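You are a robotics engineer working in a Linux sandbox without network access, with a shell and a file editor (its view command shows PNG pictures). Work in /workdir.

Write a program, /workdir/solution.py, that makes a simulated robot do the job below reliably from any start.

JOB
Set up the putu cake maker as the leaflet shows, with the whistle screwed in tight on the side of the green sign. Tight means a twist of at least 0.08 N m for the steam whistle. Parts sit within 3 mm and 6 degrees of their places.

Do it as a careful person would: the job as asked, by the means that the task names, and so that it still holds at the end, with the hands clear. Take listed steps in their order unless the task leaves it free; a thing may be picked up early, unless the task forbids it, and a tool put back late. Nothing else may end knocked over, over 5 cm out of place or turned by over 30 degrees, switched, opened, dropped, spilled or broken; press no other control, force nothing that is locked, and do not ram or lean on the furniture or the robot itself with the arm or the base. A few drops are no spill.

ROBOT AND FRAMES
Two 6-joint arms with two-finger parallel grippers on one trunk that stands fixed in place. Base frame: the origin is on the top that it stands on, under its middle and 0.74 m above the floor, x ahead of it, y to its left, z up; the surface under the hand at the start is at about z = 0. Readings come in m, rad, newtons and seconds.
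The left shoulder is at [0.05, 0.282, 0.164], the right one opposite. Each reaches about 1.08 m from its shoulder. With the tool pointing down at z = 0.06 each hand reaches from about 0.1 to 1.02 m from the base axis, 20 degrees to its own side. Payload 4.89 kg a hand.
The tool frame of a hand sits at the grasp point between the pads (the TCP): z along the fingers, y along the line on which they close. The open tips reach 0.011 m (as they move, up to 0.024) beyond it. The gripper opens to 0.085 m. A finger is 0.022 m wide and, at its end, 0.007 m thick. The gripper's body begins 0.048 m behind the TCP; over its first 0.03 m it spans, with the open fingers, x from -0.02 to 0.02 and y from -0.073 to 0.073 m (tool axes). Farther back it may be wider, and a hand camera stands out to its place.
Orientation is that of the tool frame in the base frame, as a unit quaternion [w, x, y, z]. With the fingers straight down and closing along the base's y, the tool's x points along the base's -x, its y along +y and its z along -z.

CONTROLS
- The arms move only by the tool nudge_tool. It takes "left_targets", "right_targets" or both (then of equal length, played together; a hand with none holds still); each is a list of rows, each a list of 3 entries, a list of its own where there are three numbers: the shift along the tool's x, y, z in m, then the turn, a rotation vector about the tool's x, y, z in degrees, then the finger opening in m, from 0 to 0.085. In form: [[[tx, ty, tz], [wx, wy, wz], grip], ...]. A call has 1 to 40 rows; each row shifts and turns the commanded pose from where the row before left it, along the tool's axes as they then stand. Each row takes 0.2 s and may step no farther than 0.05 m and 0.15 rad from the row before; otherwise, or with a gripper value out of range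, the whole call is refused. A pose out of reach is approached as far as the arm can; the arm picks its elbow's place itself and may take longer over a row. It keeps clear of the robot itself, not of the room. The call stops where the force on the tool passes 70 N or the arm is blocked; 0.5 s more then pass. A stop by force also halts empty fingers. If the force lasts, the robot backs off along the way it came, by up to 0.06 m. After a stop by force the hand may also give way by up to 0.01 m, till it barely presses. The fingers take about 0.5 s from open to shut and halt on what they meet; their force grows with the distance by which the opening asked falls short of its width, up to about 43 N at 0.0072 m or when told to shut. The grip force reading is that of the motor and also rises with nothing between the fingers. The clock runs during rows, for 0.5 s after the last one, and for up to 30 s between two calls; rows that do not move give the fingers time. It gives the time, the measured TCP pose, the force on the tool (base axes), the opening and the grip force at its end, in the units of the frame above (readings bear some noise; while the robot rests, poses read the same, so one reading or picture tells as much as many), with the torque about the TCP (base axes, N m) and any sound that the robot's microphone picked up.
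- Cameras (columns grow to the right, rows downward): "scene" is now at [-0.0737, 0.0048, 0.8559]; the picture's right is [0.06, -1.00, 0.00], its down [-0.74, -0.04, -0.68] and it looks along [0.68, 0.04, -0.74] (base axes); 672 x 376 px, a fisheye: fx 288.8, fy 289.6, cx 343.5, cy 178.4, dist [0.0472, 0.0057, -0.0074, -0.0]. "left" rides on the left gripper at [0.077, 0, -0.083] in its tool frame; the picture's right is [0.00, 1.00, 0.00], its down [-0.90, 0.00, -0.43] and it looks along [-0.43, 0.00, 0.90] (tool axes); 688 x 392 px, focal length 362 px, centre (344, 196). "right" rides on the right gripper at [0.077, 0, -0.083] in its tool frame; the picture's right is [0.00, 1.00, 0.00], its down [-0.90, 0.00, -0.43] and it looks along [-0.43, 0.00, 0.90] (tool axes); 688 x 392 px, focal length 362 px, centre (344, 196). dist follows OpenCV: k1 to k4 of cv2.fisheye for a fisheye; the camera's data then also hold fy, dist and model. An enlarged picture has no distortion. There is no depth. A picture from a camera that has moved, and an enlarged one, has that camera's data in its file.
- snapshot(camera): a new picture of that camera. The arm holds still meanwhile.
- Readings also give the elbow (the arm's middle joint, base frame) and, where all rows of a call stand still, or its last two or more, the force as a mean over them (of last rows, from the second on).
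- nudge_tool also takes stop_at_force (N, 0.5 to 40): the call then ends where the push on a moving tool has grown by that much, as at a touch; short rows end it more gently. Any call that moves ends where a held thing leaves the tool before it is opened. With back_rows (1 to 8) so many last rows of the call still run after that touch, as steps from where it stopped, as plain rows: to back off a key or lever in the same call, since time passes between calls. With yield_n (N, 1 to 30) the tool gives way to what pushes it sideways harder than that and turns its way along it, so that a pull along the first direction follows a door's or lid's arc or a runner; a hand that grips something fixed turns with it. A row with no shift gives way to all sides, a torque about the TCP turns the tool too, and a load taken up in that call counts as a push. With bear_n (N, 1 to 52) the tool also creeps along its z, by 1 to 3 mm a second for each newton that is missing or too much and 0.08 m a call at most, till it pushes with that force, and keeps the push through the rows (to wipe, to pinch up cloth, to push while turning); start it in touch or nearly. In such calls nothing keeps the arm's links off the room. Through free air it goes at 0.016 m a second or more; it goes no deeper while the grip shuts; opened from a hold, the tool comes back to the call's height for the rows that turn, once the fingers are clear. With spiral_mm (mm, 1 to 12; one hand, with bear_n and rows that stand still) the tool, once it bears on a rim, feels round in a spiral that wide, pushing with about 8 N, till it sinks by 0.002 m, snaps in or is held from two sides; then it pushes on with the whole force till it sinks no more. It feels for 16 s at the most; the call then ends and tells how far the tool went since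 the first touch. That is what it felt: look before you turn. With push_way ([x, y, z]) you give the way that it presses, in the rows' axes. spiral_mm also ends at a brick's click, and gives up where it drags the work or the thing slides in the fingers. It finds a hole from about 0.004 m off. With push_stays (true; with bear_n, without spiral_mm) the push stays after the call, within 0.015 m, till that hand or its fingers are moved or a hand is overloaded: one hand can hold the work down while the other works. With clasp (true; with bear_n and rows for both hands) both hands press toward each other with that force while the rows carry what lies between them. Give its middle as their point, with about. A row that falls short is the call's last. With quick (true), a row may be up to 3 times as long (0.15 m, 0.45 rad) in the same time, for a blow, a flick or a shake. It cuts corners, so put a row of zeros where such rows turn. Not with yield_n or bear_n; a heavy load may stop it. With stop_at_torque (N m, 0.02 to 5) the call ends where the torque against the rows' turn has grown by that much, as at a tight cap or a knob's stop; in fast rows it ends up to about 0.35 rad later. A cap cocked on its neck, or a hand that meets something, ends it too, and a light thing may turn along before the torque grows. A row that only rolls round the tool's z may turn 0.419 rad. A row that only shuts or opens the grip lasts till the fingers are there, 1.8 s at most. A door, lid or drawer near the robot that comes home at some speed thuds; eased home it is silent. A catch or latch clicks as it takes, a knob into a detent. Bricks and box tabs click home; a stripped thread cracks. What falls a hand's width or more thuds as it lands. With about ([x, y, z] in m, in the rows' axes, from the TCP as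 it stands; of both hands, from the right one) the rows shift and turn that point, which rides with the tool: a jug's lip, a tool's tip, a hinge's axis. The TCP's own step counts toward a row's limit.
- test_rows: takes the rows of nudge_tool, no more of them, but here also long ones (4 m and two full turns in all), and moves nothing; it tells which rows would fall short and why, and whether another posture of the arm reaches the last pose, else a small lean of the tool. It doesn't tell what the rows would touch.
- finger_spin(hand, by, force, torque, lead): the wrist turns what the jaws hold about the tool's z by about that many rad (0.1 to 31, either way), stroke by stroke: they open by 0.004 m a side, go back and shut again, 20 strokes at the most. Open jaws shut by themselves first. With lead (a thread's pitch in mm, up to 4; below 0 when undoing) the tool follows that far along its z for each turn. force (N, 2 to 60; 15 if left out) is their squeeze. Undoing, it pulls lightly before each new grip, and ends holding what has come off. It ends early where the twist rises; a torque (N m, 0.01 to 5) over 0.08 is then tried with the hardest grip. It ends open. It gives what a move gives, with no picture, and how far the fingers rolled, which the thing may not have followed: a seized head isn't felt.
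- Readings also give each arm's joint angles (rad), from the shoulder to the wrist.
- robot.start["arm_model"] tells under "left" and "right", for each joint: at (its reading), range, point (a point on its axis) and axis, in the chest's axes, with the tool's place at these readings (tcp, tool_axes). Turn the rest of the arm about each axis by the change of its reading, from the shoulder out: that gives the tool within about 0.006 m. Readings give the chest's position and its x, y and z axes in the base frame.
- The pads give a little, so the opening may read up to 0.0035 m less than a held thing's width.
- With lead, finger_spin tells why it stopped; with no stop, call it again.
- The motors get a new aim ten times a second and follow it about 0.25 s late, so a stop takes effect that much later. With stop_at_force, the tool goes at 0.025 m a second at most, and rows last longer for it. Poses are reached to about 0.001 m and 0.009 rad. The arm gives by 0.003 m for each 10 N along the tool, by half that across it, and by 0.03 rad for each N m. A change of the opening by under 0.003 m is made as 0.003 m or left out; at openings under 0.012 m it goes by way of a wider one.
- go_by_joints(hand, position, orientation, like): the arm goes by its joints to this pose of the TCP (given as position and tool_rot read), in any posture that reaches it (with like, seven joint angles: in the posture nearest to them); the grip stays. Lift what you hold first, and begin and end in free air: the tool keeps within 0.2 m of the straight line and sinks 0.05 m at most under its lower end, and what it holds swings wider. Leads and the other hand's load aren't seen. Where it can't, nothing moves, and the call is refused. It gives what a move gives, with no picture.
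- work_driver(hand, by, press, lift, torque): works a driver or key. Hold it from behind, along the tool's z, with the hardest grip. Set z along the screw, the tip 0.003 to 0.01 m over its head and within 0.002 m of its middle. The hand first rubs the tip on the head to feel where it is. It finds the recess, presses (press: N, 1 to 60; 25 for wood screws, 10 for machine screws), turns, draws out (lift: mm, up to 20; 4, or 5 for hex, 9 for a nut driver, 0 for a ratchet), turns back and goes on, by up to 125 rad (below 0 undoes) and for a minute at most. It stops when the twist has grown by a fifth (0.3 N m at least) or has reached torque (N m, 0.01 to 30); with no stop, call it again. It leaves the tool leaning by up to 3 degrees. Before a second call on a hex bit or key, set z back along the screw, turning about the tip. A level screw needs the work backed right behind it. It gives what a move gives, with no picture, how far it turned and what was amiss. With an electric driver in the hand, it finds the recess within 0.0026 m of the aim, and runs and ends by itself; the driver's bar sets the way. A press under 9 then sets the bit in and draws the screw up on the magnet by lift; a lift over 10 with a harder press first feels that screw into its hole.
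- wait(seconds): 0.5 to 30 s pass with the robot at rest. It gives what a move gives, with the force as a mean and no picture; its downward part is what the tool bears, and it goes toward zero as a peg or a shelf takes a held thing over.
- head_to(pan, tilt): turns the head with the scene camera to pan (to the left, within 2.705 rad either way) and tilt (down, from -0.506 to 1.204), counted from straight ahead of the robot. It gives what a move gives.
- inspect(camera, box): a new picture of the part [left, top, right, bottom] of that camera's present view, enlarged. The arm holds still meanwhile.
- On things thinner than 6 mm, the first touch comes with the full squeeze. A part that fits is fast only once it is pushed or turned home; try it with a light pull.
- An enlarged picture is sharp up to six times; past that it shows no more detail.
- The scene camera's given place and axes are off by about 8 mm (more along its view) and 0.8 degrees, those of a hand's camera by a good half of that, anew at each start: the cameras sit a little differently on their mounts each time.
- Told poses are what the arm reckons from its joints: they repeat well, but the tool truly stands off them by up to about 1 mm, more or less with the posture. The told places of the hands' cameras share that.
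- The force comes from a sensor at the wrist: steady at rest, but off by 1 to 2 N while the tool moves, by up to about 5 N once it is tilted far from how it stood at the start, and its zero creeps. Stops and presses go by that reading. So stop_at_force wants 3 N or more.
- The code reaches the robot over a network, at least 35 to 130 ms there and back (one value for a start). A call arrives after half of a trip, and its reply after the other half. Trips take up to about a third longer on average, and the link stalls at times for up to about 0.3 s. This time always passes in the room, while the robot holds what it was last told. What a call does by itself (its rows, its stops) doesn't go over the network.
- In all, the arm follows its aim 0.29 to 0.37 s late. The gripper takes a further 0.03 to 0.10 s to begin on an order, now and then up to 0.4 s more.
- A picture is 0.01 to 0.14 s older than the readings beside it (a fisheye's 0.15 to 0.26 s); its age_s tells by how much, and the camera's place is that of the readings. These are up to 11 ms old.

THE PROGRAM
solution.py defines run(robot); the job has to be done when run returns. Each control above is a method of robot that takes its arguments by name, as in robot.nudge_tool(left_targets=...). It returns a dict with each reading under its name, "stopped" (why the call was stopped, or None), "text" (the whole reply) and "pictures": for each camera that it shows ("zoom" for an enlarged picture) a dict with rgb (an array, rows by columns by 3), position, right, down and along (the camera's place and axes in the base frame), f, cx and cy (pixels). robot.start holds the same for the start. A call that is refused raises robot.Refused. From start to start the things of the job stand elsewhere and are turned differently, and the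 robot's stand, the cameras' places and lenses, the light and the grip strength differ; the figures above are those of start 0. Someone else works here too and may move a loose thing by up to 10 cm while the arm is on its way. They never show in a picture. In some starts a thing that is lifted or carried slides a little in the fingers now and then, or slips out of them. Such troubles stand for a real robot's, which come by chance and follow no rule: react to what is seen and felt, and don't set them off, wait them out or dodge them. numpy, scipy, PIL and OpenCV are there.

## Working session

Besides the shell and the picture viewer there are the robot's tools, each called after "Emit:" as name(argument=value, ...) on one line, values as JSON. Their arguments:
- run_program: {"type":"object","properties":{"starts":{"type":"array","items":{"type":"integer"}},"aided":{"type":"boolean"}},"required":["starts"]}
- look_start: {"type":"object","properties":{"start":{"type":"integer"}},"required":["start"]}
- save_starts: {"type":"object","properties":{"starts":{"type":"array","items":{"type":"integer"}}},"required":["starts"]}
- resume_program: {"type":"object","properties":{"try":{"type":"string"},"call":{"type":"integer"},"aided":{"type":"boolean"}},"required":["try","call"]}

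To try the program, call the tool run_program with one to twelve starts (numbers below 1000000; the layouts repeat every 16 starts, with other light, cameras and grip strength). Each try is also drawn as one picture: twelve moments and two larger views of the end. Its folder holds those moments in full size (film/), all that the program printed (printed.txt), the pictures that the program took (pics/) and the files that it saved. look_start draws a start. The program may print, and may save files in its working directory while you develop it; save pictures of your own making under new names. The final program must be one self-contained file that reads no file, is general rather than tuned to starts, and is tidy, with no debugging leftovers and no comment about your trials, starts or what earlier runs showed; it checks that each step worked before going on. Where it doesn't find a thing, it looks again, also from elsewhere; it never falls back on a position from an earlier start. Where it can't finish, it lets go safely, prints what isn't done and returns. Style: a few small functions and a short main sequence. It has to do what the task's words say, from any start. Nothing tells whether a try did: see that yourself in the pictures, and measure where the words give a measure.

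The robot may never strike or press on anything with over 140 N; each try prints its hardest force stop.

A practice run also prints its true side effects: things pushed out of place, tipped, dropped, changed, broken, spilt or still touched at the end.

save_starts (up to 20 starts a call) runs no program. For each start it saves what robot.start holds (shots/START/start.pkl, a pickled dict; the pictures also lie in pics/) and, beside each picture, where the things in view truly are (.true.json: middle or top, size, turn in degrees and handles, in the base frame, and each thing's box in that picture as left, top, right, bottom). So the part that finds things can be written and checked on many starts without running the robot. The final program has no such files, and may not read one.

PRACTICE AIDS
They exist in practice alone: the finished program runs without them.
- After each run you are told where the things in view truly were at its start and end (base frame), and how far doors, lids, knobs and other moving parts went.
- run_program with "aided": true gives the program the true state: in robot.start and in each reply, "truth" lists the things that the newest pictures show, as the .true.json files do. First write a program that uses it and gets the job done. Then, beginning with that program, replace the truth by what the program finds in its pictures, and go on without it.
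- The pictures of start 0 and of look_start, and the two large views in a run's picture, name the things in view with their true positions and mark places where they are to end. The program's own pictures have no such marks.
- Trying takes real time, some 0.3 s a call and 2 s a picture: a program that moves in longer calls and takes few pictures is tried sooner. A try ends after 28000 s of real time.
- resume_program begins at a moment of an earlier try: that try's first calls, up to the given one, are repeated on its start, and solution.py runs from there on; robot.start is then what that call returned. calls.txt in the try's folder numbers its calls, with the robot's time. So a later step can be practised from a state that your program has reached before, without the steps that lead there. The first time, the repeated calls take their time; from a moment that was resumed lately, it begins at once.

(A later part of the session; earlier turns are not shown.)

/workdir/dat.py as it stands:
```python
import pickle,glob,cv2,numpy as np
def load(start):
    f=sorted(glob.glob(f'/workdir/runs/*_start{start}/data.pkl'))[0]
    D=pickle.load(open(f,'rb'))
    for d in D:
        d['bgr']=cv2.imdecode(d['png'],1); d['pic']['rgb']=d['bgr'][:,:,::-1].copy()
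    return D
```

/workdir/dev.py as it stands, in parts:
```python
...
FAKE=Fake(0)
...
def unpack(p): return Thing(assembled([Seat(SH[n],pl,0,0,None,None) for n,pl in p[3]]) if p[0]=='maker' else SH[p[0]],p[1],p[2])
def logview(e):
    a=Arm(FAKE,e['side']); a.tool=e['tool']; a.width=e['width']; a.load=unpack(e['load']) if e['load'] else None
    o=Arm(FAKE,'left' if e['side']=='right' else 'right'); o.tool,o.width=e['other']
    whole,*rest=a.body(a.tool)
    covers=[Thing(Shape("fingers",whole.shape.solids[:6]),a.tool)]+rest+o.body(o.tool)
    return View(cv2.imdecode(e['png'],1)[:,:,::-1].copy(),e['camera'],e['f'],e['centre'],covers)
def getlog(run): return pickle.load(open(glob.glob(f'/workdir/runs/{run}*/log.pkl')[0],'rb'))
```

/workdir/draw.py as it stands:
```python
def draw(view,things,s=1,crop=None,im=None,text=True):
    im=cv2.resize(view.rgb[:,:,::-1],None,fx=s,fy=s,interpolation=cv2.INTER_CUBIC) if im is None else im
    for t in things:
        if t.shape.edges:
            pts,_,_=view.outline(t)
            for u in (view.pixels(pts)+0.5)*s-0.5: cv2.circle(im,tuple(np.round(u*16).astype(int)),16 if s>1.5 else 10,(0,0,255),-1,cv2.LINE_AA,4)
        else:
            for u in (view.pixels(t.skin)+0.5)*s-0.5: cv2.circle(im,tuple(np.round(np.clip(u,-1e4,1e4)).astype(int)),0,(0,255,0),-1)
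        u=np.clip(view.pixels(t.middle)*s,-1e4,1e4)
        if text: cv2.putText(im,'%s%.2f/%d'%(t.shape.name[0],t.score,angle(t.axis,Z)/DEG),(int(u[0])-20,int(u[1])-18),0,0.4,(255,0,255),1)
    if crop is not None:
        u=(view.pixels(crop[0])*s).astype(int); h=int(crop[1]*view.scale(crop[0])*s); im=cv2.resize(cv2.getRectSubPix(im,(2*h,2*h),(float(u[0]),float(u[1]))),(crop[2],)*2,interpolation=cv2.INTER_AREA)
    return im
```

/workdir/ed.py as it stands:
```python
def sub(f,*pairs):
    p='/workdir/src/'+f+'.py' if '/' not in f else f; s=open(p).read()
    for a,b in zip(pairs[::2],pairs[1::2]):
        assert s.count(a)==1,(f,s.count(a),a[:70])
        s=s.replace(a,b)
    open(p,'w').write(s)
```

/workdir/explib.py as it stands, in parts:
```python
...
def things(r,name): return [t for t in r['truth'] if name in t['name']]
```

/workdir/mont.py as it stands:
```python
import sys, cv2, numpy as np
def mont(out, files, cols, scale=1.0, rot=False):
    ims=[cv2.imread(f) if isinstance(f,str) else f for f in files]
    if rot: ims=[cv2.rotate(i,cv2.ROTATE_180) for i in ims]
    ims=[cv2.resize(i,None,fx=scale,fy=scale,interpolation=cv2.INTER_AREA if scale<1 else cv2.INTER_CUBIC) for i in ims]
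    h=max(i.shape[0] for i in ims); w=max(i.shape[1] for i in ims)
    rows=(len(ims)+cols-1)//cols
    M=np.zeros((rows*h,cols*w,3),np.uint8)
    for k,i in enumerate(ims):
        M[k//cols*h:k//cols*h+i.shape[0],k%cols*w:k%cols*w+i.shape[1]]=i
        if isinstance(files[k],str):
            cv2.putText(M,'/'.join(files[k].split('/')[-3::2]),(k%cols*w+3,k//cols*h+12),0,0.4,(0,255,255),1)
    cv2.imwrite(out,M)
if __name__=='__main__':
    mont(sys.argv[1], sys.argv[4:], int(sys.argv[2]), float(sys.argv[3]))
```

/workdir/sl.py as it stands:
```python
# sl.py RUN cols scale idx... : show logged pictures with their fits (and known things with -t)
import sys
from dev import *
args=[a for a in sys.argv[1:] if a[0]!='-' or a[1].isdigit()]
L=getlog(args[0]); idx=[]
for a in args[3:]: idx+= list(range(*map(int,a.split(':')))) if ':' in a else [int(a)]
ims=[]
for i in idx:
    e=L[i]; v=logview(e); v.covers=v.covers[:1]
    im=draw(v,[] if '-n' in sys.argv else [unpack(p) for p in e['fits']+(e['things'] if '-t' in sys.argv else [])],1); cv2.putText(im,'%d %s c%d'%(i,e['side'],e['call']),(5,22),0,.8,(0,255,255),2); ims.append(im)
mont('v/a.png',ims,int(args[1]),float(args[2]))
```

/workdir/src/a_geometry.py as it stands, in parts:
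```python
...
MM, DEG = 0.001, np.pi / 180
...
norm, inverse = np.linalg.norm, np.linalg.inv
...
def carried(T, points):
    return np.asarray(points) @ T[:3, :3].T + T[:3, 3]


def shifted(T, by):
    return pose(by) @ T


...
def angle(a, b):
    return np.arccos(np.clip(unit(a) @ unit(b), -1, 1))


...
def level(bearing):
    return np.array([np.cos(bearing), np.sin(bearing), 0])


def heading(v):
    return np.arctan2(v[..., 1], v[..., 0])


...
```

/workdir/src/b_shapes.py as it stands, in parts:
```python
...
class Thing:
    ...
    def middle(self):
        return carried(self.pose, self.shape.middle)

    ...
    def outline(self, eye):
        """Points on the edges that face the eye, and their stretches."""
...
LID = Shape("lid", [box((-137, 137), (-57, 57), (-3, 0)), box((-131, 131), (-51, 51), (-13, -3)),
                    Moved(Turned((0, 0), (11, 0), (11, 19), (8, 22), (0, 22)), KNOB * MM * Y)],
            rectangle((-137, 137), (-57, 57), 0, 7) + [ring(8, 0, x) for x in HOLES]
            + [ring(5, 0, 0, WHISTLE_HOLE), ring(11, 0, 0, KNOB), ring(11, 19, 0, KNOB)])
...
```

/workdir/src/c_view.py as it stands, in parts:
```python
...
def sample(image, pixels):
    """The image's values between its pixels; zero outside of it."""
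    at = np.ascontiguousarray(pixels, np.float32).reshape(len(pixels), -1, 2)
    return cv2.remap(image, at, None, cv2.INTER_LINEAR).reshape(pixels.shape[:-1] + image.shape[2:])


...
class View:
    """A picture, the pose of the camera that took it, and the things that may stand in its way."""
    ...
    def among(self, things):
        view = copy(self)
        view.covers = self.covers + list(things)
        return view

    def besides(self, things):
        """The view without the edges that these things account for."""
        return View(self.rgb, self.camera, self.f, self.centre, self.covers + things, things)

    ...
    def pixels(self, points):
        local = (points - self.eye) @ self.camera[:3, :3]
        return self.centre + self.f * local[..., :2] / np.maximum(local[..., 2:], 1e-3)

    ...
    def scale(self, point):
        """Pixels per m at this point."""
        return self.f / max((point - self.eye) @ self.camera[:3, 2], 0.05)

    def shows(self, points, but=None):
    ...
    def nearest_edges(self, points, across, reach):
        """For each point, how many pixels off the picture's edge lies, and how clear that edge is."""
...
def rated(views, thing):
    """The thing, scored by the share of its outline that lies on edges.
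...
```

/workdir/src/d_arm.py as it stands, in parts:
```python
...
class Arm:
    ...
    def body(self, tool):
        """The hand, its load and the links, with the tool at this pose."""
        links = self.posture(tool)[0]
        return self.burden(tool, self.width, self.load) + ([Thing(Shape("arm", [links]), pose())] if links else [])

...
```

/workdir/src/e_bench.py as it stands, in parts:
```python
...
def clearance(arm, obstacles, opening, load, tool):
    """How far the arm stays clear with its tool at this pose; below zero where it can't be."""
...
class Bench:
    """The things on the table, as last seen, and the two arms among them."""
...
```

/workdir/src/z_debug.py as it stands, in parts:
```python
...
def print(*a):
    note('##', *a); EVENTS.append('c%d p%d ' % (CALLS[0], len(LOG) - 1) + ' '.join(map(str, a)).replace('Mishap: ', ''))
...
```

```bash
cd /workdir && grep -v "raised\|identify" runs/022_start4/log.txt | cut -c1-190 | sed -n '1,12p;32,80p'; tail -12 runs/022_start4/log.txt | cut -c1-300;  python3 sl.py 022_start4 4 0.65 25:29 56:60 -t
```

```text
c19 t20 p2 large board [ 343.4 -152.1   14. ] tilt 0 yaw -89.1 score 0.56 err [ 1.4 -0.1 -0. ] (true tilt 0)
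c19 t20 p2 large leaflet [640.1 109.6 133. ] tilt 0 yaw -90.1 score 0.43 
c19 t20 p2 large lid [ 440.  -151.    26.9] tilt 0 yaw 90.7 score 0.54 err [ 3.   0.  -3.1] (true tilt 0)
c19 t20 p2 large boiler [ 165.7 -198.    46.1] tilt 4 yaw 4.5 score 0.54 err [ 0.7  1.  -2.9] (true tilt 5)
c27 t29 p8 scanned [ 378. -432.    0.] mmmmw
c33 t42 p12 scanned [ 373. -152.   -0.] mmmmnssw
c39 t53 p14 recheck True nozzle [329.8 -30.   30.9] tilt 1 yaw 0.0 score 0.66 moved [-3.  -0.  -0.3] 0.7 deg err [-0.2 -0.  -1.1] (true tilt 0)
c40 t53 p15 recheck False strainer [237.6  38.4  34.2] tilt 68 yaw 90.2 score 0.43 moved [0. 0. 0.] 0.0 deg err [-133.4  -51.6   11.2] (true tilt 0)
c49 t53 p24 scanned [369. 128.  -0.] mmmmnnnnssssw
c69 t101 p28 ## Mishap: the green sign isn't in sight.
c78 t110 p31 large board [ 344.1 -151.8   14. ] tilt 0 yaw -89.1 score 0.57 err [2.1 0.2 0. ] (true tilt 0)
c86 t124 p33 large leaflet [639.1 106.7 133. ] tilt 0 yaw -89.4 score 0.43 
c209 t351 p92 large leaflet [636.5 109.2 133. ] tilt 0 yaw -90.0 score 0.57 
c209 t351 p92 large lid [ 437.9 -149.9   30.3] tilt 0 yaw 90.8 score 0.61 err [0.9 1.1 0.3] (true tilt 0)
c209 t351 p92 large boiler [ 165.7 -198.    49.1] tilt 5 yaw 4.9 score 0.64 err [0.7 1.  0.1] (true tilt 5)
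c217 t362 p98 scanned [ 378. -431.   -0.] mmmmw
c224 t377 p103 scanned [ 373. -151.    0.] mmmmnsssw
c230 t394 p105 recheck True strainer [303.5  60.4  33.6] tilt 83 yaw -90.2 score 0.61 moved [-7.9 41.8  2.6] 180.0 deg err [-67.5 -29.6  10.6] (true tilt 0)
c231 t394 p106 recheck True strainer [262.8  59.8  34.1] tilt 83 yaw -90.2 score 0.59 moved [20.8 42.3  3.1] 180.0 deg err [-108.2  -30.2   11.1] (true tilt 0)
c238 t394 p113 scanned [368. 129.   0.] mmmmnnnnssssssw
c253 t434 p116     board [ 342.7 -151.6   14. ] tilt 0 yaw -89.0 score 0.64
c253 t434 p116     leaflet [636.5 109.2 133. ] tilt 0 yaw -90.0 score 0.57
c253 t434 p116     lid [ 437.9 -149.9   30.3] tilt 0 yaw -89.2 score 0.61
c253 t434 p116     boiler [ 165.7 -198.    49.1] tilt 5 yaw 4.9 score 0.64
c253 t434 p116     mould [ 356.2 -444.4   36.3] tilt 0 yaw 0.0 score 0.73
c253 t434 p116     mould [ 320.2 -518.    40.2] tilt 0 yaw 0.0 score 0.67
c253 t434 p116     mould [ 344.3 -356.    41.2] tilt 0 yaw -0.0 score 0.72
c253 t434 p116     mould [ 229.9 -411.6   36.9] tilt 2 yaw 0.0 score 0.70
c253 t434 p116     whistle [ 307.5 -464.    46.3] tilt 0 yaw 0.0 score 0.47
c253 t434 p116     strainer [372.5  89.8  23.8] tilt 1 yaw -0.0 score 0.56
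c253 t434 p116     nozzle [332.2 -29.8  30.7] tilt 1 yaw 0.0 score 0.61
c253 t434 p116     strainer [303.5  60.4  33.6] tilt 83 yaw -90.2 score 0.61
c253 t434 p116     strainer [262.8  59.8  34.1] tilt 83 yaw -90.2 score 0.59
c253 t434 p116     strainer [360.2 159.7  23.5] tilt 1 yaw 0.0 score 0.68
c253 t434 p116     strainer [459.6 196.4  22.9] tilt 1 yaw 0.0 score 0.60
c253 t434 p116     strainer [228.3 191.9  21.5] tilt 1 yaw -0.0 score 0.60
c253 t434 p116     nozzle [495.1  58.   27.4] tilt 62 yaw -0.0 score 0.61
c253 t434 p116     nozzle [329.1 227.7  30.6] tilt 1 yaw 0.0 score 0.62
c253 t434 p116     nozzle [168.5  71.5  29.4] tilt 1 yaw -0.0 score 0.67
c253 t434 p116 ======== fill lid
c257 t438 p118 measure boiler [ 166.3 -198.7   47.8] tilt 5 yaw 4.6 score 0.64 err [ 1.3  0.3 -1.2] (true tilt 5)
c260 t448 p119 recheck True lid [ 438.5 -150.8   29.4] tilt 0 yaw -89.2 score 0.81 moved [ 0.6 -0.9 -0.9] 0.3 deg err [ 1.5  0.2 -0.6] (true tilt 0)
c262 t452 p119 reached right lean 15 grasp [ 0.   7.7 27.8] slant 15 w 0.022
c264 t454 p119 took lid grip 22.1 -> 22.1
c267 t460 p120 load lid [ 159.1 -199.5  138.1] tilt 5 yaw 4.8 score 0.65 slid [ 0.2  0.3 -0.2] 0.0 deg err [1.1 0.5 0.1] (true tilt 5)
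c270 t467 p120    feel went [  0.5   1.4 -12.5] short of goal [-0.6  0.8  6.6] [ 0.6 -0.9 -3.9]
c272 t470 p120 put lid  [0. 0. 3.] [-0.3  0.8  1.6]
c273 t470 p121 recheck True lid [ 162.2 -197.8   94.2] tilt 5 yaw 4.4 score 0.77 moved [ 0.   0.1 -0. ] 0.4 deg err [1.2 0.2 0.2] (true tilt 5)
c273 t470 p121 sits True [-0.2  0.9  1.6] 0.3 deg
c276 t475 p122 recheck True mould [ 357.4 -443.8   41.1] tilt 0 yaw 0.0 score 0.67 moved [1.2 0.5 4.8] 0.1 deg err [ 1.4 -0.8 -0.9] (true tilt 0)
c278 t479 p122 reached right lean 0 grasp [-0.   0.  49.9] slant 0 w 0.038
c280 t482 p122 took mould grip 37.2 -> 37.2
c283 t486 p123 load mould [400.3 -70.8  76.4] tilt 1 yaw 0.9 score 0.58 slid [-0.3  0.  -0.1] 0.8 deg err [ 2.3  0.2 -0.6] (true tilt 0)
c286 t491 p123    feel went [ 0.7  0.7 -4.8] short of goal [0.7 0.4 4.6] [ 0.  -0.5  0.3]
c288 t494 p123 put mould REST [-80.  60.  12.] [ 0.6  0.5 -0.4]
c291 t499 p124 recheck True mould [ 320.9 -517.7   40.2] tilt 0 yaw 0.0 score 0.64 moved [0.6 0.5 0. ] 0.3 deg err [ 0.9 -1.7 -1.8] (true tilt 0)
c293 t502 p124 reached right lean 15 grasp [ 1.1 -0.6 49.7] slant 15 w 0.038
c295 t506 p124 took mould grip 36.4 -> 36.4
c298 t510 p125 load mould [ 460.1 -108.9   79.8] tilt 1 yaw -28.7 score 0.55 slid [ 0.5 -0.4 -1.6] 0.8 deg err [ 1.1 -0.9 -0.2] (true tilt 0)
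c301 t515 p125    feel went [ 0.4  0.6 -6.5] short of goal [0.4 0.1 2.5] [-1.3  0.3  1. ]
c303 t518 p125 put mould REST [-40. 120.  12.] [ 0.4  0.1 -2.5]
c451 t880 p149 fill raised the left arm has no clear way
c451 t880 p149 ## Mishap: the left arm has no clear way.
c453 t884 p149 ======== fill strainer
c453 t884 p149 reach_for raised the left arm has no clear way
c453 t884 p149 take raised the left arm has no clear way
c453 t884 p149 fill raised the left arm has no clear way
c453 t884 p149 ## Mishap: the left arm has no clear way.
c455 t887 p149 ======== fill strainer
c455 t887 p149 reach_for raised the left arm has no clear way
c455 t887 p149 take raised the left arm has no clear way
c455 t887 p149 fill raised the left arm has no clear way
c455 t887 p149 ## Mishap: the left arm has no clear way.
```

View /workdir/v/a.png

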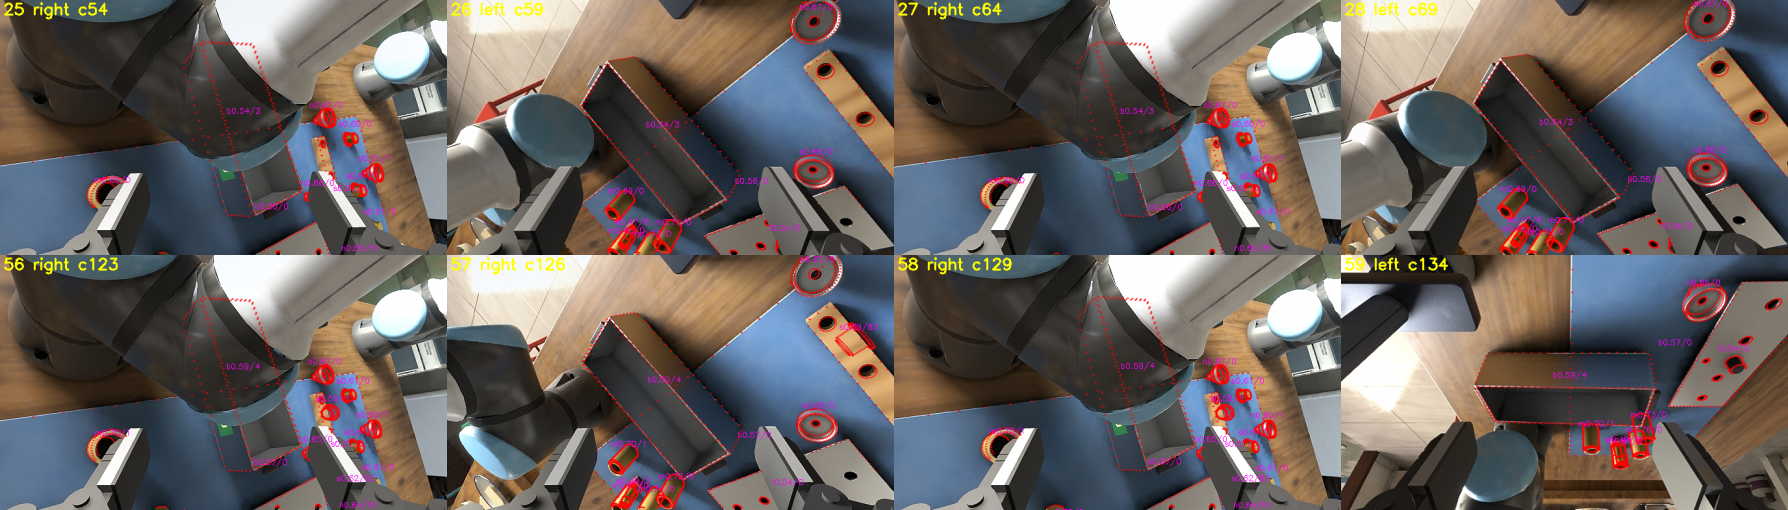

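```bash
cd /workdir && grep -v "raised\|identify" runs/022_start4/log.txt | cut -c1-170 | sed -n '81,190p' | grep -v "recheck True maker\|feel went\| load " | head -70; grep "test_rows" runs/022_start4/log.txt | wc -l
```

```text
c306 t522 p126 recheck True mould [ 345.  -355.4   41.2] tilt 0 yaw 0.0 score 0.68 moved [0.9 0.4 0.1] 0.4 deg err [ 2.  -0.4 -0.8] (true tilt 0)
c308 t526 p126 reached right lean 0 grasp [-0.   0.  49.9] slant 0 w 0.038
c310 t530 p126 took mould grip 37.2 -> 37.2
c318 t541 p127 put mould REST [ 0. 60. 12.] [ 0.5  0.2 -0.2]
c321 t548 p128 recheck True mould [ 231.1 -411.4   39.9] tilt 1 yaw 0.0 score 0.52 moved [0.7 0.4 2.9] 1.0 deg err [ 1.1 -0.4 -2.1] (true tilt 0)
c323 t552 p128 reached right lean 29 grasp [ 2.4  0.  49.2] slant 30 w 0.038
c325 t556 p128 took mould grip 37.2 -> 37.2
c333 t569 p129 put mould REST [-100.  120.   12.] [-0.5  0.5 -0.1]
c333 t569 p129 ======== fill whistle
c336 t574 p130 recheck True whistle [ 307.6 -463.5   49.1] tilt 0 yaw -0.0 score 0.50 moved [0.  0.7 2.9] 0.3 deg err [ 0.6 -0.5  0.1] (true tilt 0)
c338 t579 p130 reached right lean 15 grasp [ 2.6 -0.7 57. ] slant 15 w 0.019
c340 t582 p130 took whistle grip 18.7 -> 18.7
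c348 t594 p131 put whistle  [  0. -40.  -9.] [-0.6 -0.   4.1]
c349 t594 p132 recheck True whistle [ 160.4 -236.4  113.2] tilt 5 yaw 33.2 score 0.52 moved [ 0.4 -0.2 -0.8] 0.1 deg err [ 1.4 -0.4  0.2] (true tilt 5)
c349 t594 p132 sits True [-0.3 -0.1  3.4] 0.1 deg
c355 t628 p133   spin fingers rolled: 6.283 strokes: 4 [0.1577, -0.2367, 0.1422] 0.0281
c356 t656 p133   spin fingers rolled: 6.283 strokes: 4 [0.1585, -0.2373, 0.1405] 0.0281
c357 t689 p133    finger_spin stopped: the twist at the wrist rose to the torque asked for [0.2, -0.7, -0.9] [0.1, 0.01, 0.01]
c357 t689 p133   spin fingers rolled: 5.445 strokes: 5 stopped: the twist at the wrist rose to the torque asked for [0.1572, -0.2368, 0.1391] 0.0281
c360 t692 p134 recheck True whistle [ 160.2 -236.7  109.9] tilt 5 yaw 2.9 score 0.59 moved [-0.5 -0.2 -0.1] 0.3 deg err [ 1.2  0.3 -0.1] (true tilt 5)
c360 t692 p134 sits True [ 0.2 -0.1  0. ] 0.2 deg
c360 t692 p134 ======== fill nozzle
c363 t698 p135 recheck True nozzle [332.1 -29.8  31.5] tilt 1 yaw 0.0 score 0.70 moved [ 0.1 -0.2  0.7] 0.9 deg err [ 2.1  0.2 -0.5] (true tilt 0)
c365 t702 p135 reached right lean 1 grasp [-0.   0.  44.7] slant 0 w 0.045
c367 t706 p135 took nozzle grip 44.5 -> 44.5
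c375 t720 p136 put nozzle  [106.   0. -14.] [ 0.9 -0.1 -1.1]
c376 t720 p137 recheck True nozzle [ 264.2 -191.2  103.3] tilt 5 yaw 3.0 score 0.63 moved [-0.9  0.1  0.8] 0.2 deg err [ 1.2 -0.2  0.3] (true tilt 5)
c376 t720 p137 sits True [-0.1  0.1 -0.2] 0.3 deg
c376 t720 p137 ======== fill nozzle
c379 t730 p138 recheck True nozzle [171.3  72.2  31.4] tilt 1 yaw -0.0 score 0.65 moved [3.2 0.6 2. ] 1.2 deg err [ 1.3  1.2 -0.6] (true tilt 0)
c381 t734 p138 reached right lean 0 grasp [-0.   0.  44.7] slant 0 w 0.045
c383 t737 p138 took nozzle grip 44.7 -> 44.7
c391 t751 p139 put nozzle  [ 44.   0. -14.] [-0.  -0.1  0.1]
c392 t751 p140 recheck True nozzle [ 202.8 -194.6   98.4] tilt 5 yaw 3.0 score 0.63 moved [ 0.2 -0.1 -0.3] 0.3 deg err [1.8 0.4 0.4] (true tilt 5)
c392 t751 p140 sits True [ 0.  -0.3  0.1] 0.3 deg
c392 t751 p140 ======== fill nozzle
c397 t763 p141 recheck True nozzle [330.  226.8  30.9] tilt 0 yaw 0.0 score 0.70 moved [ 0.9 -1.4  0.4] 1.4 deg err [ 1.  -0.2 -1.1] (true tilt 0)
c399 t767 p141 reached left lean 0 grasp [-0.   0.  44.7] slant 0 w 0.045
c401 t770 p141 took nozzle grip 43.9 -> 43.9
c408 t790 p142    nudge_tool stopped: stopped in row 1 (left hand): it sank and bears again, or is held from two sides; the commanded pose is now the measured one [-2.0, 
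c408 t790 p142    wiggle went [ -0.3  -0.7 -11.7] short of goal left joints allow a turn about the tool's z of: [4.014, -0.175] the left tool went since the first touch: 
c410 t793 p142 put nozzle  [-44.  -0. -14.] [-1.7 -1.3 -0.6]
c411 t793 p143 recheck True nozzle [ 111.9 -200.8   89.9] tilt 4 yaw -12.0 score 0.60 moved [-0.5 -0.1 -0.3] 0.6 deg err [-0.1  0.2 -1.1] (true tilt 5)
c411 t793 p143 sits True [ 0.9 -0.6 -0.7] 0.7 deg
c411 t793 p143 ======== fill nozzle
c416 t807 p144 recheck True nozzle [496.6  57.2  27.5] tilt 61 yaw -0.1 score 0.65 moved [ 1.6 -0.8 -0.1] 0.5 deg err [1.6 0.2 0.5] (true tilt 61)
c418 t810 p144 reached right lean 2 grasp [-9.5  0.  39.2] slant 60 w 0.045
c420 t814 p144 took nozzle grip 44.5 -> 44.5
c428 t831 p145 put nozzle  [-106.   -0.  -14.] [-0.3 -0.3  0. ]
c429 t831 p146 recheck True nozzle [  48.8 -203.    85.8] tilt 5 yaw -11.5 score 0.53 moved [-0.7  0.4 -0.2] 0.4 deg err [-0.2  1.  -0.2] (true tilt 5)
c429 t831 p146 sits True [-0.3  0.2 -0.1] 0.2 deg
c429 t831 p146 ======== fill strainer
c434 t847 p147 recheck True strainer [370.2  90.6  22.4] tilt 0 yaw -0.0 score 0.64 moved [-2.3  0.9 -1.4] 0.9 deg err [ 0.2  0.6 -0.6] (true tilt 0)
c436 t851 p147 reached left lean 0 grasp [-0.  -0.  29.4] slant 0 w 0.027
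c438 t854 p147 took strainer grip 26.8 -> 26.8
c446 t868 p148 put strainer  [106.   0.  14.] [-0.4 -0.1  5.4]
c447 t868 p149 recheck True strainer [ 257.6 -191.   121.9] tilt 5 yaw -85.6 score 0.52 moved [ 0.  -0.1 -5.6] 0.8 deg err [ 0.6  0.  -0.1] (true tilt 5)
c447 t868 p149 sits True [-0.6 -0.2  0.2] 0.8 deg
c447 t868 p149 ======== fill strainer
c447 t868 p149 ## Mishap: the left arm has no clear way.
c449 t876 p149 ======== fill strainer
c449 t876 p149 ## Mishap: the left arm has no clear way.
c451 t880 p149 ======== fill strainer
c451 t880 p149 ## Mishap: the left arm has no clear way.
c453 t884 p149 ======== fill strainer
c453 t884 p149 ## Mishap: the left arm has no clear way.
c455 t887 p149 ======== fill strainer
c455 t887 p149 ## Mishap: the left arm has no clear way.
0
```

View /workdir/runs/022_start4/film.png

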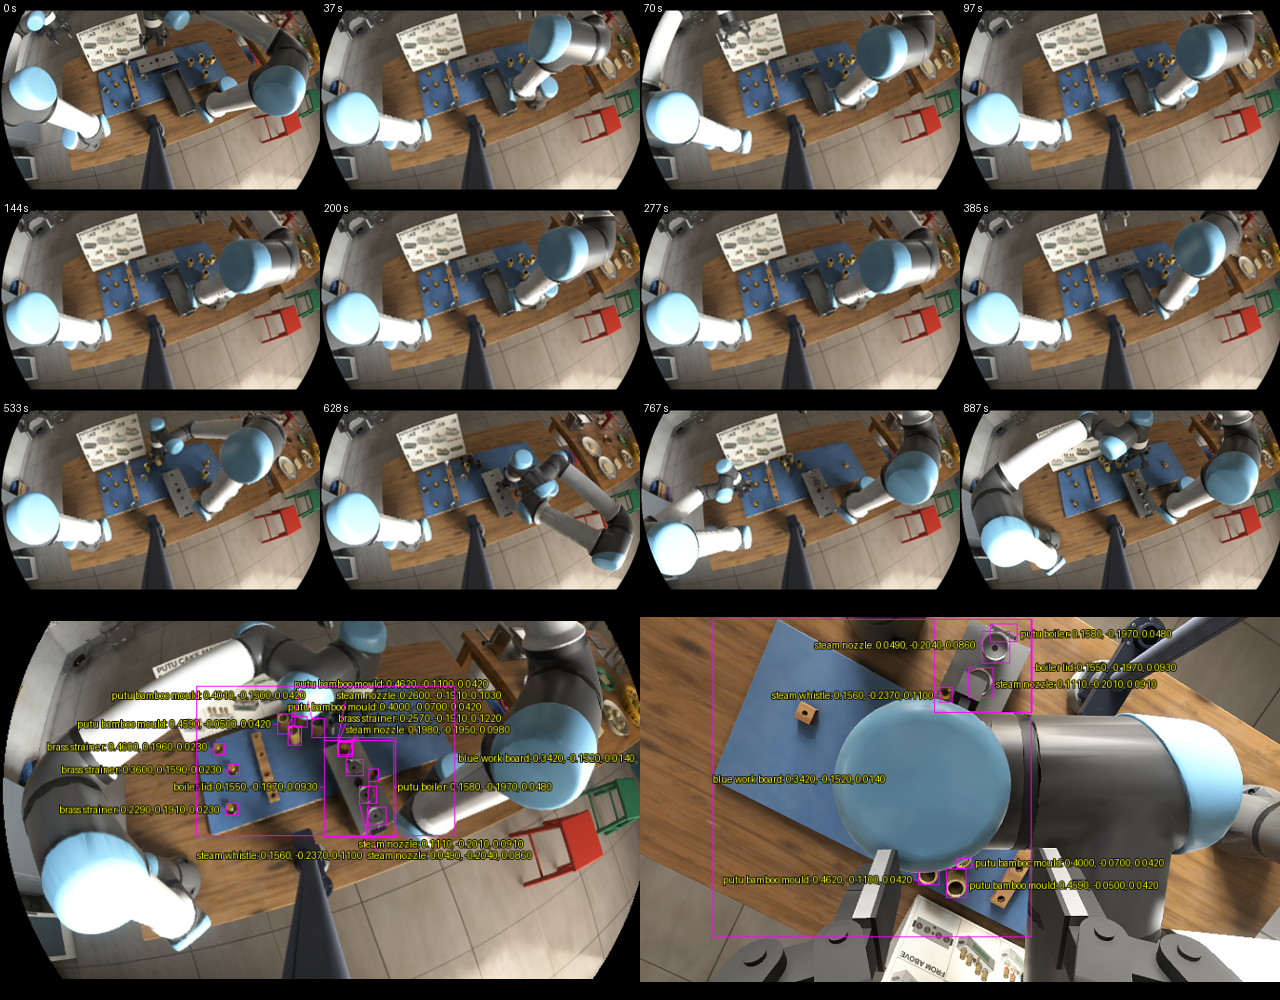

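```bash
cd /workdir && cat > t15.py <<'EOF'
# direction-aware score on logged fits
from dev import *
import sys
def both(views, thing):
    found, acr, tinted, most = [], [], [np.zeros(1)], 0
    for view in views:
        points, across, enough = view.outline(thing)
        core = carried(thing.pose, thing.shape.core)
        if len(points) > 7:
            width = max(1.0, 0.3 * MM * view.scale(thing.middle))
            off, clear = view.nearest_edges(points, across, width)
            found.append(clear * np.exp(-(off / width) ** 2 / 2)); acr.append(across); most = max(most, enough)
            tinted.append(sample(view.tinted(thing.shape.tint), view.pixels(core))[view.shows(core)])
    if not found: return 0,0,0
    f=np.concatenate(found); a=np.concatenate(acr); k=most * min(1, np.concatenate(tinted).mean() / 0.45)
    B=np.array([level(b)[:2] for b in View.BEARINGS])
    w=(a@B.T)**2
    return f.sum()/(len(f)+20)*k, (f@w/(w.sum(0)+5)).min()*k, (f@w**2/((w**2).sum(0)+4)).min()*k
out=[]
for run in sorted(glob.glob('runs/02[12]_*/log.pkl')):
    L=pickle.load(open(run,'rb'))
    for i,e in enumerate(L):
        if not e['fits'] or e['about'] is None: continue
        v=logview(e)
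        for p in e['fits']:
            t=unpack(p)
            others=[unpack(q) for q in e['things']]
            others=[o for o in others if not(o.shape.name==t.shape.name and norm(o.middle-t.middle)<0.05)]
            vv=v.among(others); vv.covers=[c for c in vv.covers if not(c.shape is t.shape and norm(c.middle-t.middle)<0.02)]
            c=[u for u in e['truth'] or [] if t.shape.name.replace('maker','lid') in u['name'] and 'leaflet' not in u['name']]
            m=carried(t.pose,LID.middle) if t.shape.name=='maker' else t.middle
            err=min([norm(m-u['centre']) for u in c]+[1])
            out.append((run[5:-8],i,t.shape.name,err,p[2],*both([vv],t),angle(t.axis,Z)/DEG, t.middle[2]))
pickle.dump(out,open('v/sc.pkl','wb'))
for n in ('strainer','nozzle','mould','whistle','lid','maker','boiler'):
    g=np.array([o[5:8] for o in out if o[2]==n and o[3]<0.007]); b=np.array([o[5:8] for o in out if o[2]==n and o[3]>0.012]).reshape(-1,3)
    print(n,len(g),'true pct0/5/50',np.percentile(g,[0,5,50],axis=0).T.round(2).tolist())
    if len(b): print('    false',len(b),'pct100/95/50',np.percentile(b,[100,95,50],axis=0).T.round(2).tolist())
for o in sorted([o for o in out if o[3]>0.012],key=lambda o:-o[6])[:14]: print(o[:3],np.round(o[3:],2))
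print()
for o in sorted([o for o in out if o[3]<0.007],key=lambda o:o[6])[:14]: print(o[:3],np.round(o[3:],2))
EOF
OMP_NUM_THREADS=1 python3 t15.py
```

```text
strainer 129 true pct0/5/50 [[0.39, 0.46, 0.58], [0.35, 0.47, 0.59], [0.32, 0.45, 0.57]]
    false 50 pct100/95/50 [[0.62, 0.62, 0.42], [0.55, 0.54, 0.05], [0.54, 0.53, 0.05]]
nozzle 130 true pct0/5/50 [[0.45, 0.5, 0.61], [0.42, 0.47, 0.6], [0.39, 0.44, 0.58]]
    false 7 pct100/95/50 [[0.1, 0.1, 0.08], [0.08, 0.08, 0.06], [0.08, 0.08, 0.05]]
mould 87 true pct0/5/50 [[0.39, 0.47, 0.68], [0.35, 0.42, 0.63], [0.29, 0.4, 0.61]]
    false 17 pct100/95/50 [[0.35, 0.34, 0.18], [0.33, 0.26, 0.07], [0.32, 0.26, 0.06]]
whistle 46 true pct0/5/50 [[0.46, 0.48, 0.52], [0.46, 0.48, 0.52], [0.43, 0.45, 0.51]]
    false 1 pct100/95/50 [[0.14, 0.14, 0.14], [0.06, 0.06, 0.06], [0.05, 0.05, 0.05]]
lid 22 true pct0/5/50 [[0.56, 0.58, 0.72], [0.51, 0.55, 0.71], [0.48, 0.53, 0.69]]
maker 133 true pct0/5/50 [[0.43, 0.48, 0.59], [0.41, 0.45, 0.59], [0.39, 0.43, 0.58]]
boiler 8 true pct0/5/50 [[0.58, 0.58, 0.61], [0.47, 0.47, 0.55], [0.48, 0.48, 0.55]]
('022_start0', 58, 'strainer') [2.000e-02 5.000e-01 5.000e-01 5.500e-01 5.400e-01 1.788e+02 1.300e-01]
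('022_start0', 58, 'strainer') [2.000e-02 5.000e-01 5.000e-01 5.500e-01 5.400e-01 1.788e+02 1.300e-01]
('022_start6', 60, 'strainer') [1.0000e-02 5.1000e-01 5.1000e-01 5.4000e-01 5.3000e-01 1.7934e+02
 1.3000e-01]
('022_start6', 60, 'strainer') [1.0000e-02 5.1000e-01 5.1000e-01 5.4000e-01 5.3000e-01 1.7934e+02
 1.3000e-01]
('022_start6', 80, 'strainer') [2.0000e-02 4.6000e-01 4.6000e-01 4.7000e-01 4.6000e-01 1.7897e+02
 1.3000e-01]
('022_start6', 61, 'strainer') [2.0000e-02 4.3000e-01 4.3000e-01 4.5000e-01 4.4000e-01 1.7742e+02
 1.3000e-01]
('022_start6', 61, 'strainer') [2.0000e-02 4.3000e-01 4.3000e-01 4.5000e-01 4.4000e-01 1.7742e+02
 1.3000e-01]
('022_start0', 59, 'strainer') [2.000e-02 4.000e-01 4.000e-01 4.000e-01 3.900e-01 1.734e+02 1.300e-01]
('022_start0', 59, 'strainer') [2.000e-02 4.000e-01 4.000e-01 4.000e-01 3.900e-01 1.734e+02 1.300e-01]
('022_start4', 23, 'mould') [4.2000e-01 3.5000e-01 3.5000e-01 3.3000e-01 3.2000e-01 1.0239e+02
 3.0000e-02]
('022_start6', 66, 'strainer') [0.01 0.39 0.39 0.32 0.29 2.62 0.13]
('022_start6', 66, 'strainer') [0.01 0.39 0.39 0.32 0.29 2.62 0.13]
('022_start4', 80, 'strainer') [1.300e-01 4.300e-01 4.300e-01 2.800e-01 2.900e-01 8.305e+01 5.000e-02]
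('022_start4', 80, 'strainer') [1.300e-01 4.300e-01 4.300e-01 2.800e-01 2.900e-01 8.305e+01 5.000e-02]

('022_start0', 53, 'strainer') [0.01 0.4  0.4  0.35 0.32 1.93 0.12]
('022_start6', 4, 'mould') [0.   0.39 0.39 0.35 0.32 0.42 0.04]
('021_start6', 5, 'mould') [0.   0.48 0.48 0.38 0.29 4.12 0.04]
('021_start5', 54, 'strainer') [0.   0.39 0.39 0.38 0.37 9.46 0.16]
('022_start6', 85, 'mould') [0.   0.51 0.51 0.39 0.3  0.94 0.19]
('022_start5', 62, 'maker') [0.   0.43 0.43 0.41 0.39 0.46 0.08]
('021_start5', 49, 'strainer') [0.   0.39 0.39 0.41 0.4  6.39 0.16]
('022_start6', 82, 'maker') [0.   0.46 0.46 0.41 0.39 0.26 0.08]
('021_start11', 75, 'mould') [0.   0.52 0.52 0.41 0.38 0.46 0.19]
('021_start11', 69, 'mould') [0.   0.47 0.47 0.41 0.4  0.34 0.19]
('021_start11', 47, 'nozzle') [0.000e+00 4.900e-01 4.700e-01 4.200e-01 3.900e-01 6.088e+01 3.000e-02]
('021_start11', 47, 'nozzle') [0.000e+00 4.900e-01 4.700e-01 4.200e-01 3.900e-01 6.088e+01 3.000e-02]
('022_start5', 73, 'maker') [0.   0.49 0.49 0.42 0.4  0.78 0.09]
('022_start5', 61, 'maker') [0.   0.45 0.45 0.42 0.4  0.16 0.08]
```

```bash
cd /workdir && cat kin.py && cat > t16.py <<'EOF'
from dev import *
L=getlog('022_start4'); e=L[-1]
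b=Bench(FAKE); b.things=[unpack(p) for p in e['things']]
l,r=b.arms; l.tool=e['tool']; l.width=e['width']; r.tool,r.width=e['other']
print(l.tool.round(3), r.tool.round(3))
for z in np.arange(0,0.2,0.02):
    T=shifted(l.tool,z*Z); print(round(z,2), round(clearance(l,b.things,l.width,None,T),3), [round(clearance(l,[t],l.width,None,T),3) for t in r.body(r.tool)])
EOF
python3 t16.py
```

```text
# kinematics-only dry run of the planner on true layouts:  kin.py layout...
import sys
from t2 import *
import dev
G=dev.__dict__
class Kin:
    Refused=RuntimeError
    def __init__(s,start):
        s.start=pickle.load(open(f'/workdir/shots/{start}/start.pkl','rb')); s.r=dict(s.start); s.t=0; s.bench=None; s.calls=0
    def test_rows(s,**k): return {'text':'every row is in reach'}
    def finger_spin(s,**k): return dict(s.r,stopped='torque asked for')
    def nudge_tool(s,**k):
        s.calls+=1
        for side in ('left','right'):
            rows=k.get(side+'_targets')
            if not rows: continue
            w,*xyz=s.r[side+'_tool_rot']; T=pose(s.r[side+'_position'],Rotation.from_quat([*xyz,w]).as_rotvec())
            for a,b,g in rows:
                assert norm(a)<=0.05 and norm(b)*DEG<=0.15,(a,b)
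                T=T@pose(a,np.array(b)*DEG); s.t+=0.2
            x,y,z,w=Rotation.from_matrix(T[:3,:3]).as_quat()
            s.r[side+'_position']=T[:3,3]; s.r[side+'_tool_rot']=[w,x,y,z]; s.r[side+'_grip_width']=g if g>0 else s.gw
            s.t+=0.5
        return dict(s.r,stopped='touch' if k.get('stop_at_force')==4 else None)
def world(s):
    rng=np.random.default_rng(s); out=[]
    for t in truth(s):
        th=truthpose(t)
        if th is None: continue
        if t['tilt']>2:
            if th.shape in PARTS: th.pose=turned(th.pose,level(rng.uniform(0,7))*t['tilt']*DEG,th.middle)
            else:
                c=[turned(th.pose,sg*th.pose[:3,1]*t['tilt']*DEG,th.middle) for sg in (1,-1)]
                th.pose=min(c,key=lambda P:P[0,2]*(-1 if th.shape is LID else 1))
        out.append(th)
    if not any(t.shape is BOARD for t in out): out.append(Thing(BOARD,pose((0.35,-0.128,0),-np.pi/2*Z)))
    if not any(t.shape is LEAFLET for t in out): out.append(Thing(LEAFLET,pose((0.635,0.11,0),-np.pi/2*Z)))
    for sh,n in ((WHISTLE,1),(MOULD,4),(NOZZLE,4),(STRAINER,4)):
        for i in range(n-sum(t.shape is sh for t in out)): out.append(Thing(sh,pose((0.31,-0.44,0.019) if sh is WHISTLE else (0.3+.08*i,-0.52 if sh is MOULD else 0.33,0.012))))
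    return out
def dry(s):
    r=Kin(s); b=Bench(r); WHY[0]=0
    for arm in b.arms:
        arm.move(shifted(arm.tool,(arm.home[2,3]-0.08-arm.tool[2,3])*Z))
    for arm in b.arms: b.park(arm)
    b.things=world(s); b.maker,=b.all(BOILER)
    G['recheck']=lambda *a,**k: True; G['check_load']=lambda *a: None; G['scan']=G['measure']=G['look_again']=lambda *a: None; b.picture=lambda *a: None
    def rf(bench,part,choose):
        arm,g=_rf(bench,part,choose); r.gw=g.width
        out.append('%s%s(%d/%d)'%(part.shape.name[0],arm.side[0].upper(),angle(part.axis,Z)/DEG,angle(arm.tool[:3,2],-Z)/DEG)); return arm,g
    def lg(arm,o): out.append('>%d'%(angle(arm.tool[:3,2],-Z)/DEG)); _lg(arm,o)
    def pt(bench,arm,seat):
        if not seat.depth: out.append('REST')
        return _pt(bench,arm,seat)
    G['reach_for']=rf; G['let_go']=lg; G['put']=pt; out=[]; t0=time.time(); G['print']=lambda *a: out.append('['+a[0][8:]+']') if out[-1][1:-1]!=a[0][8:] else None
    G['sits']=lambda *a: True
    try:
        set_up(b)
        for arm in b.arms: b.park(arm)
    except (Trouble,Defeat) as e: out.append('\n   FAILED: %s'%e)
    print(s,' '.join(out).replace(' >','>'),'cpu %.0f sim %.0f'%(time.time()-t0,r.t),flush=True)
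    return b
def why(b,arm,goal):
    other=b.other(arm); obs=b.things+other.body(other.tool); op=max(arm.width,arm.opening)
    def worst(T):
        links,roll=arm.posture(T)
        if links is None or abs(roll)>2.95: return 'reach/roll %.2f'%roll
        bur=arm.burden(T,op,arm.load)
        c=[((t.distance(links.centres)-links.radii).min()*5-.03,'link%d-'%(t.distance(links.centres)-links.radii).argmin()+t.shape.name) for t in obs+[MAST]+bur[1:]]+[(between(a,o),a.shape.name+'-'+o.shape.name) for a in bur for o in obs+[MAST,TABLE]]
        g,n=min(c); return '%s %.1f'%(n,g*1e3)
    gap=partial(clearance,arm,obs,op,arm.load)
    s='\n  from %s %s to %s %s'%(arm.stance(arm.tool).round(2),worst(arm.tool),arm.stance(goal).round(2),worst(goal))
    for route in list(b.routes(arm,goal))[1:10:2]:
        s+='\n    '+' | '.join(worst(min(arm.glide(*leg),key=gap)) for leg in route)
    return s
_tr=Bench.travel; WHY=[0]
def tr(b,arm,goal):
    try: _tr(b,arm,goal)
    except Trouble as e:
        if WHY[0]<1 and 'clear way' in str(e) and arm.side in str(e): WHY[0]+=1; print(why(b,arm,goal))
        raise
Bench.travel=tr
_rf,_lg,_pt=reach_for,let_go,put
if __name__=='__main__':
    for s in map(int,sys.argv[1:]): dry(s)
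[[-0.994 -0.084  0.072  0.25 ]
 [-0.084  0.996 -0.005 -0.19 ]
 [-0.072 -0.011 -0.997  0.225]
 [ 0.     0.     0.     1.   ]] [[-0.84  -0.495 -0.22   0.251]
 [-0.478  0.869 -0.128 -0.154]
 [ 0.255 -0.002 -0.967  0.58 ]
 [ 0.     0.     0.     1.   ]]
0.0 0.04 [0.04, 0.04]
0.02 0.04 [0.04, 0.04]
0.04 0.04 [np.float64(0.008), 0.04]
0.06 0.04 [np.float64(-0.069), 0.04]
0.08 0.04 [np.float64(-0.141), 0.04]
0.1 0.04 [np.float64(-0.187), 0.04]
0.12 0.04 [np.float64(-0.179), 0.04]
0.14 0.04 [np.float64(-0.186), 0.04]
0.16 0.04 [np.float64(-0.232), 0.04]
0.18 0.04 [np.float64(-0.232), 0.04]
```

```bash
cd /workdir && python3 - <<'EOF'
from ed import sub
sub('c_view','''    """The thing, scored by the share of its outline that lies on edges.

    It scores less if little of it is in view, or if it has the wrong tint."""
    found, tinted, most = [np.zeros(20)], [np.zeros(1)], 0
''','''    """The thing, scored by the share of its outline that lies on edges, in the direction where that is least.

    It scores less if little of it is in view, or if it has the wrong tint."""
    found, whole, tinted, most = np.zeros(1), 5, [np.zeros(1)], 0
''','''            found, most = found + [clear * np.exp(-(off / width) ** 2 / 2)], max(most, enough)
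''','''            weights = np.cos(heading(across)[:, None] - View.BEARINGS) ** 2
            found, whole = found + clear * np.exp(-(off / width) ** 2 / 2) @ weights, whole + weights.sum(0)
            most = max(most, enough)
''','''    score = np.concatenate(found).mean() * most''','''    score = np.min(found / whole) * most''')
EOF
cat > t17.py <<'EOF'
# large things in the first three views of logged runs
from dev import *
import sys
for run in sorted(glob.glob('runs/02[12]_*/log.pkl')):
    L=pickle.load(open(run,'rb')); views=[logview(e) for e in L[:3]]; things=[]; s=run[5:-8]
    for p in L[2]['fits'][:4]:
        t=unpack(p); r=rated([v.besides(things) for v in views],t); things.append(t); s+=' | %s %.2f>%.2f'%(t.shape.name,t.score,r.score)
    print(s)
EOF
python3 t17.py; python3 - <<'EOF'
import sys; sys.path.insert(0,'/workdir')
from dev import *
ims=[]
for run,i in (('022_start6',4),('021_start6',5),('022_start6',85),('022_start5',62),('022_start6',82),('021_start11',75),('021_start11',47),('022_start4',23),('022_start5',73)):
    e=getlog(run)[i]; v=logview(e); v=v.among([unpack(q) for q in e['things'] if q[0]!=e['fits'][-1][0]])
    ims.append(draw(v,[unpack(p) for p in e['fits']],1))
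mont('/workdir/v/a.png',ims,3,0.95)
EOF
```

```text
021_start11 | board 0.55>0.53 | leaflet 0.53>0.44 | lid 0.53>0.48 | boiler 0.65>0.60
021_start5 | board 0.54>0.53 | leaflet 0.47>0.42 | lid 0.53>0.50 | boiler 0.51>0.51
021_start6 | board 0.61>0.60 | leaflet 0.43>0.32 | lid 0.50>0.44 | boiler 0.65>0.64
022_start0 | board 0.58>0.55 | leaflet 0.56>0.44 | lid 0.73>0.71 | boiler 0.60>0.55
022_start4 | board 0.56>0.57 | leaflet 0.43>0.38 | lid 0.54>0.53 | boiler 0.54>0.51
022_start5 | board 0.52>0.52 | leaflet 0.53>0.41 | lid 0.52>0.47 | boiler 0.52>0.53
022_start6 | board 0.61>0.61 | leaflet 0.46>0.31 | lid 0.54>0.48 | boiler 0.63>0.64
```

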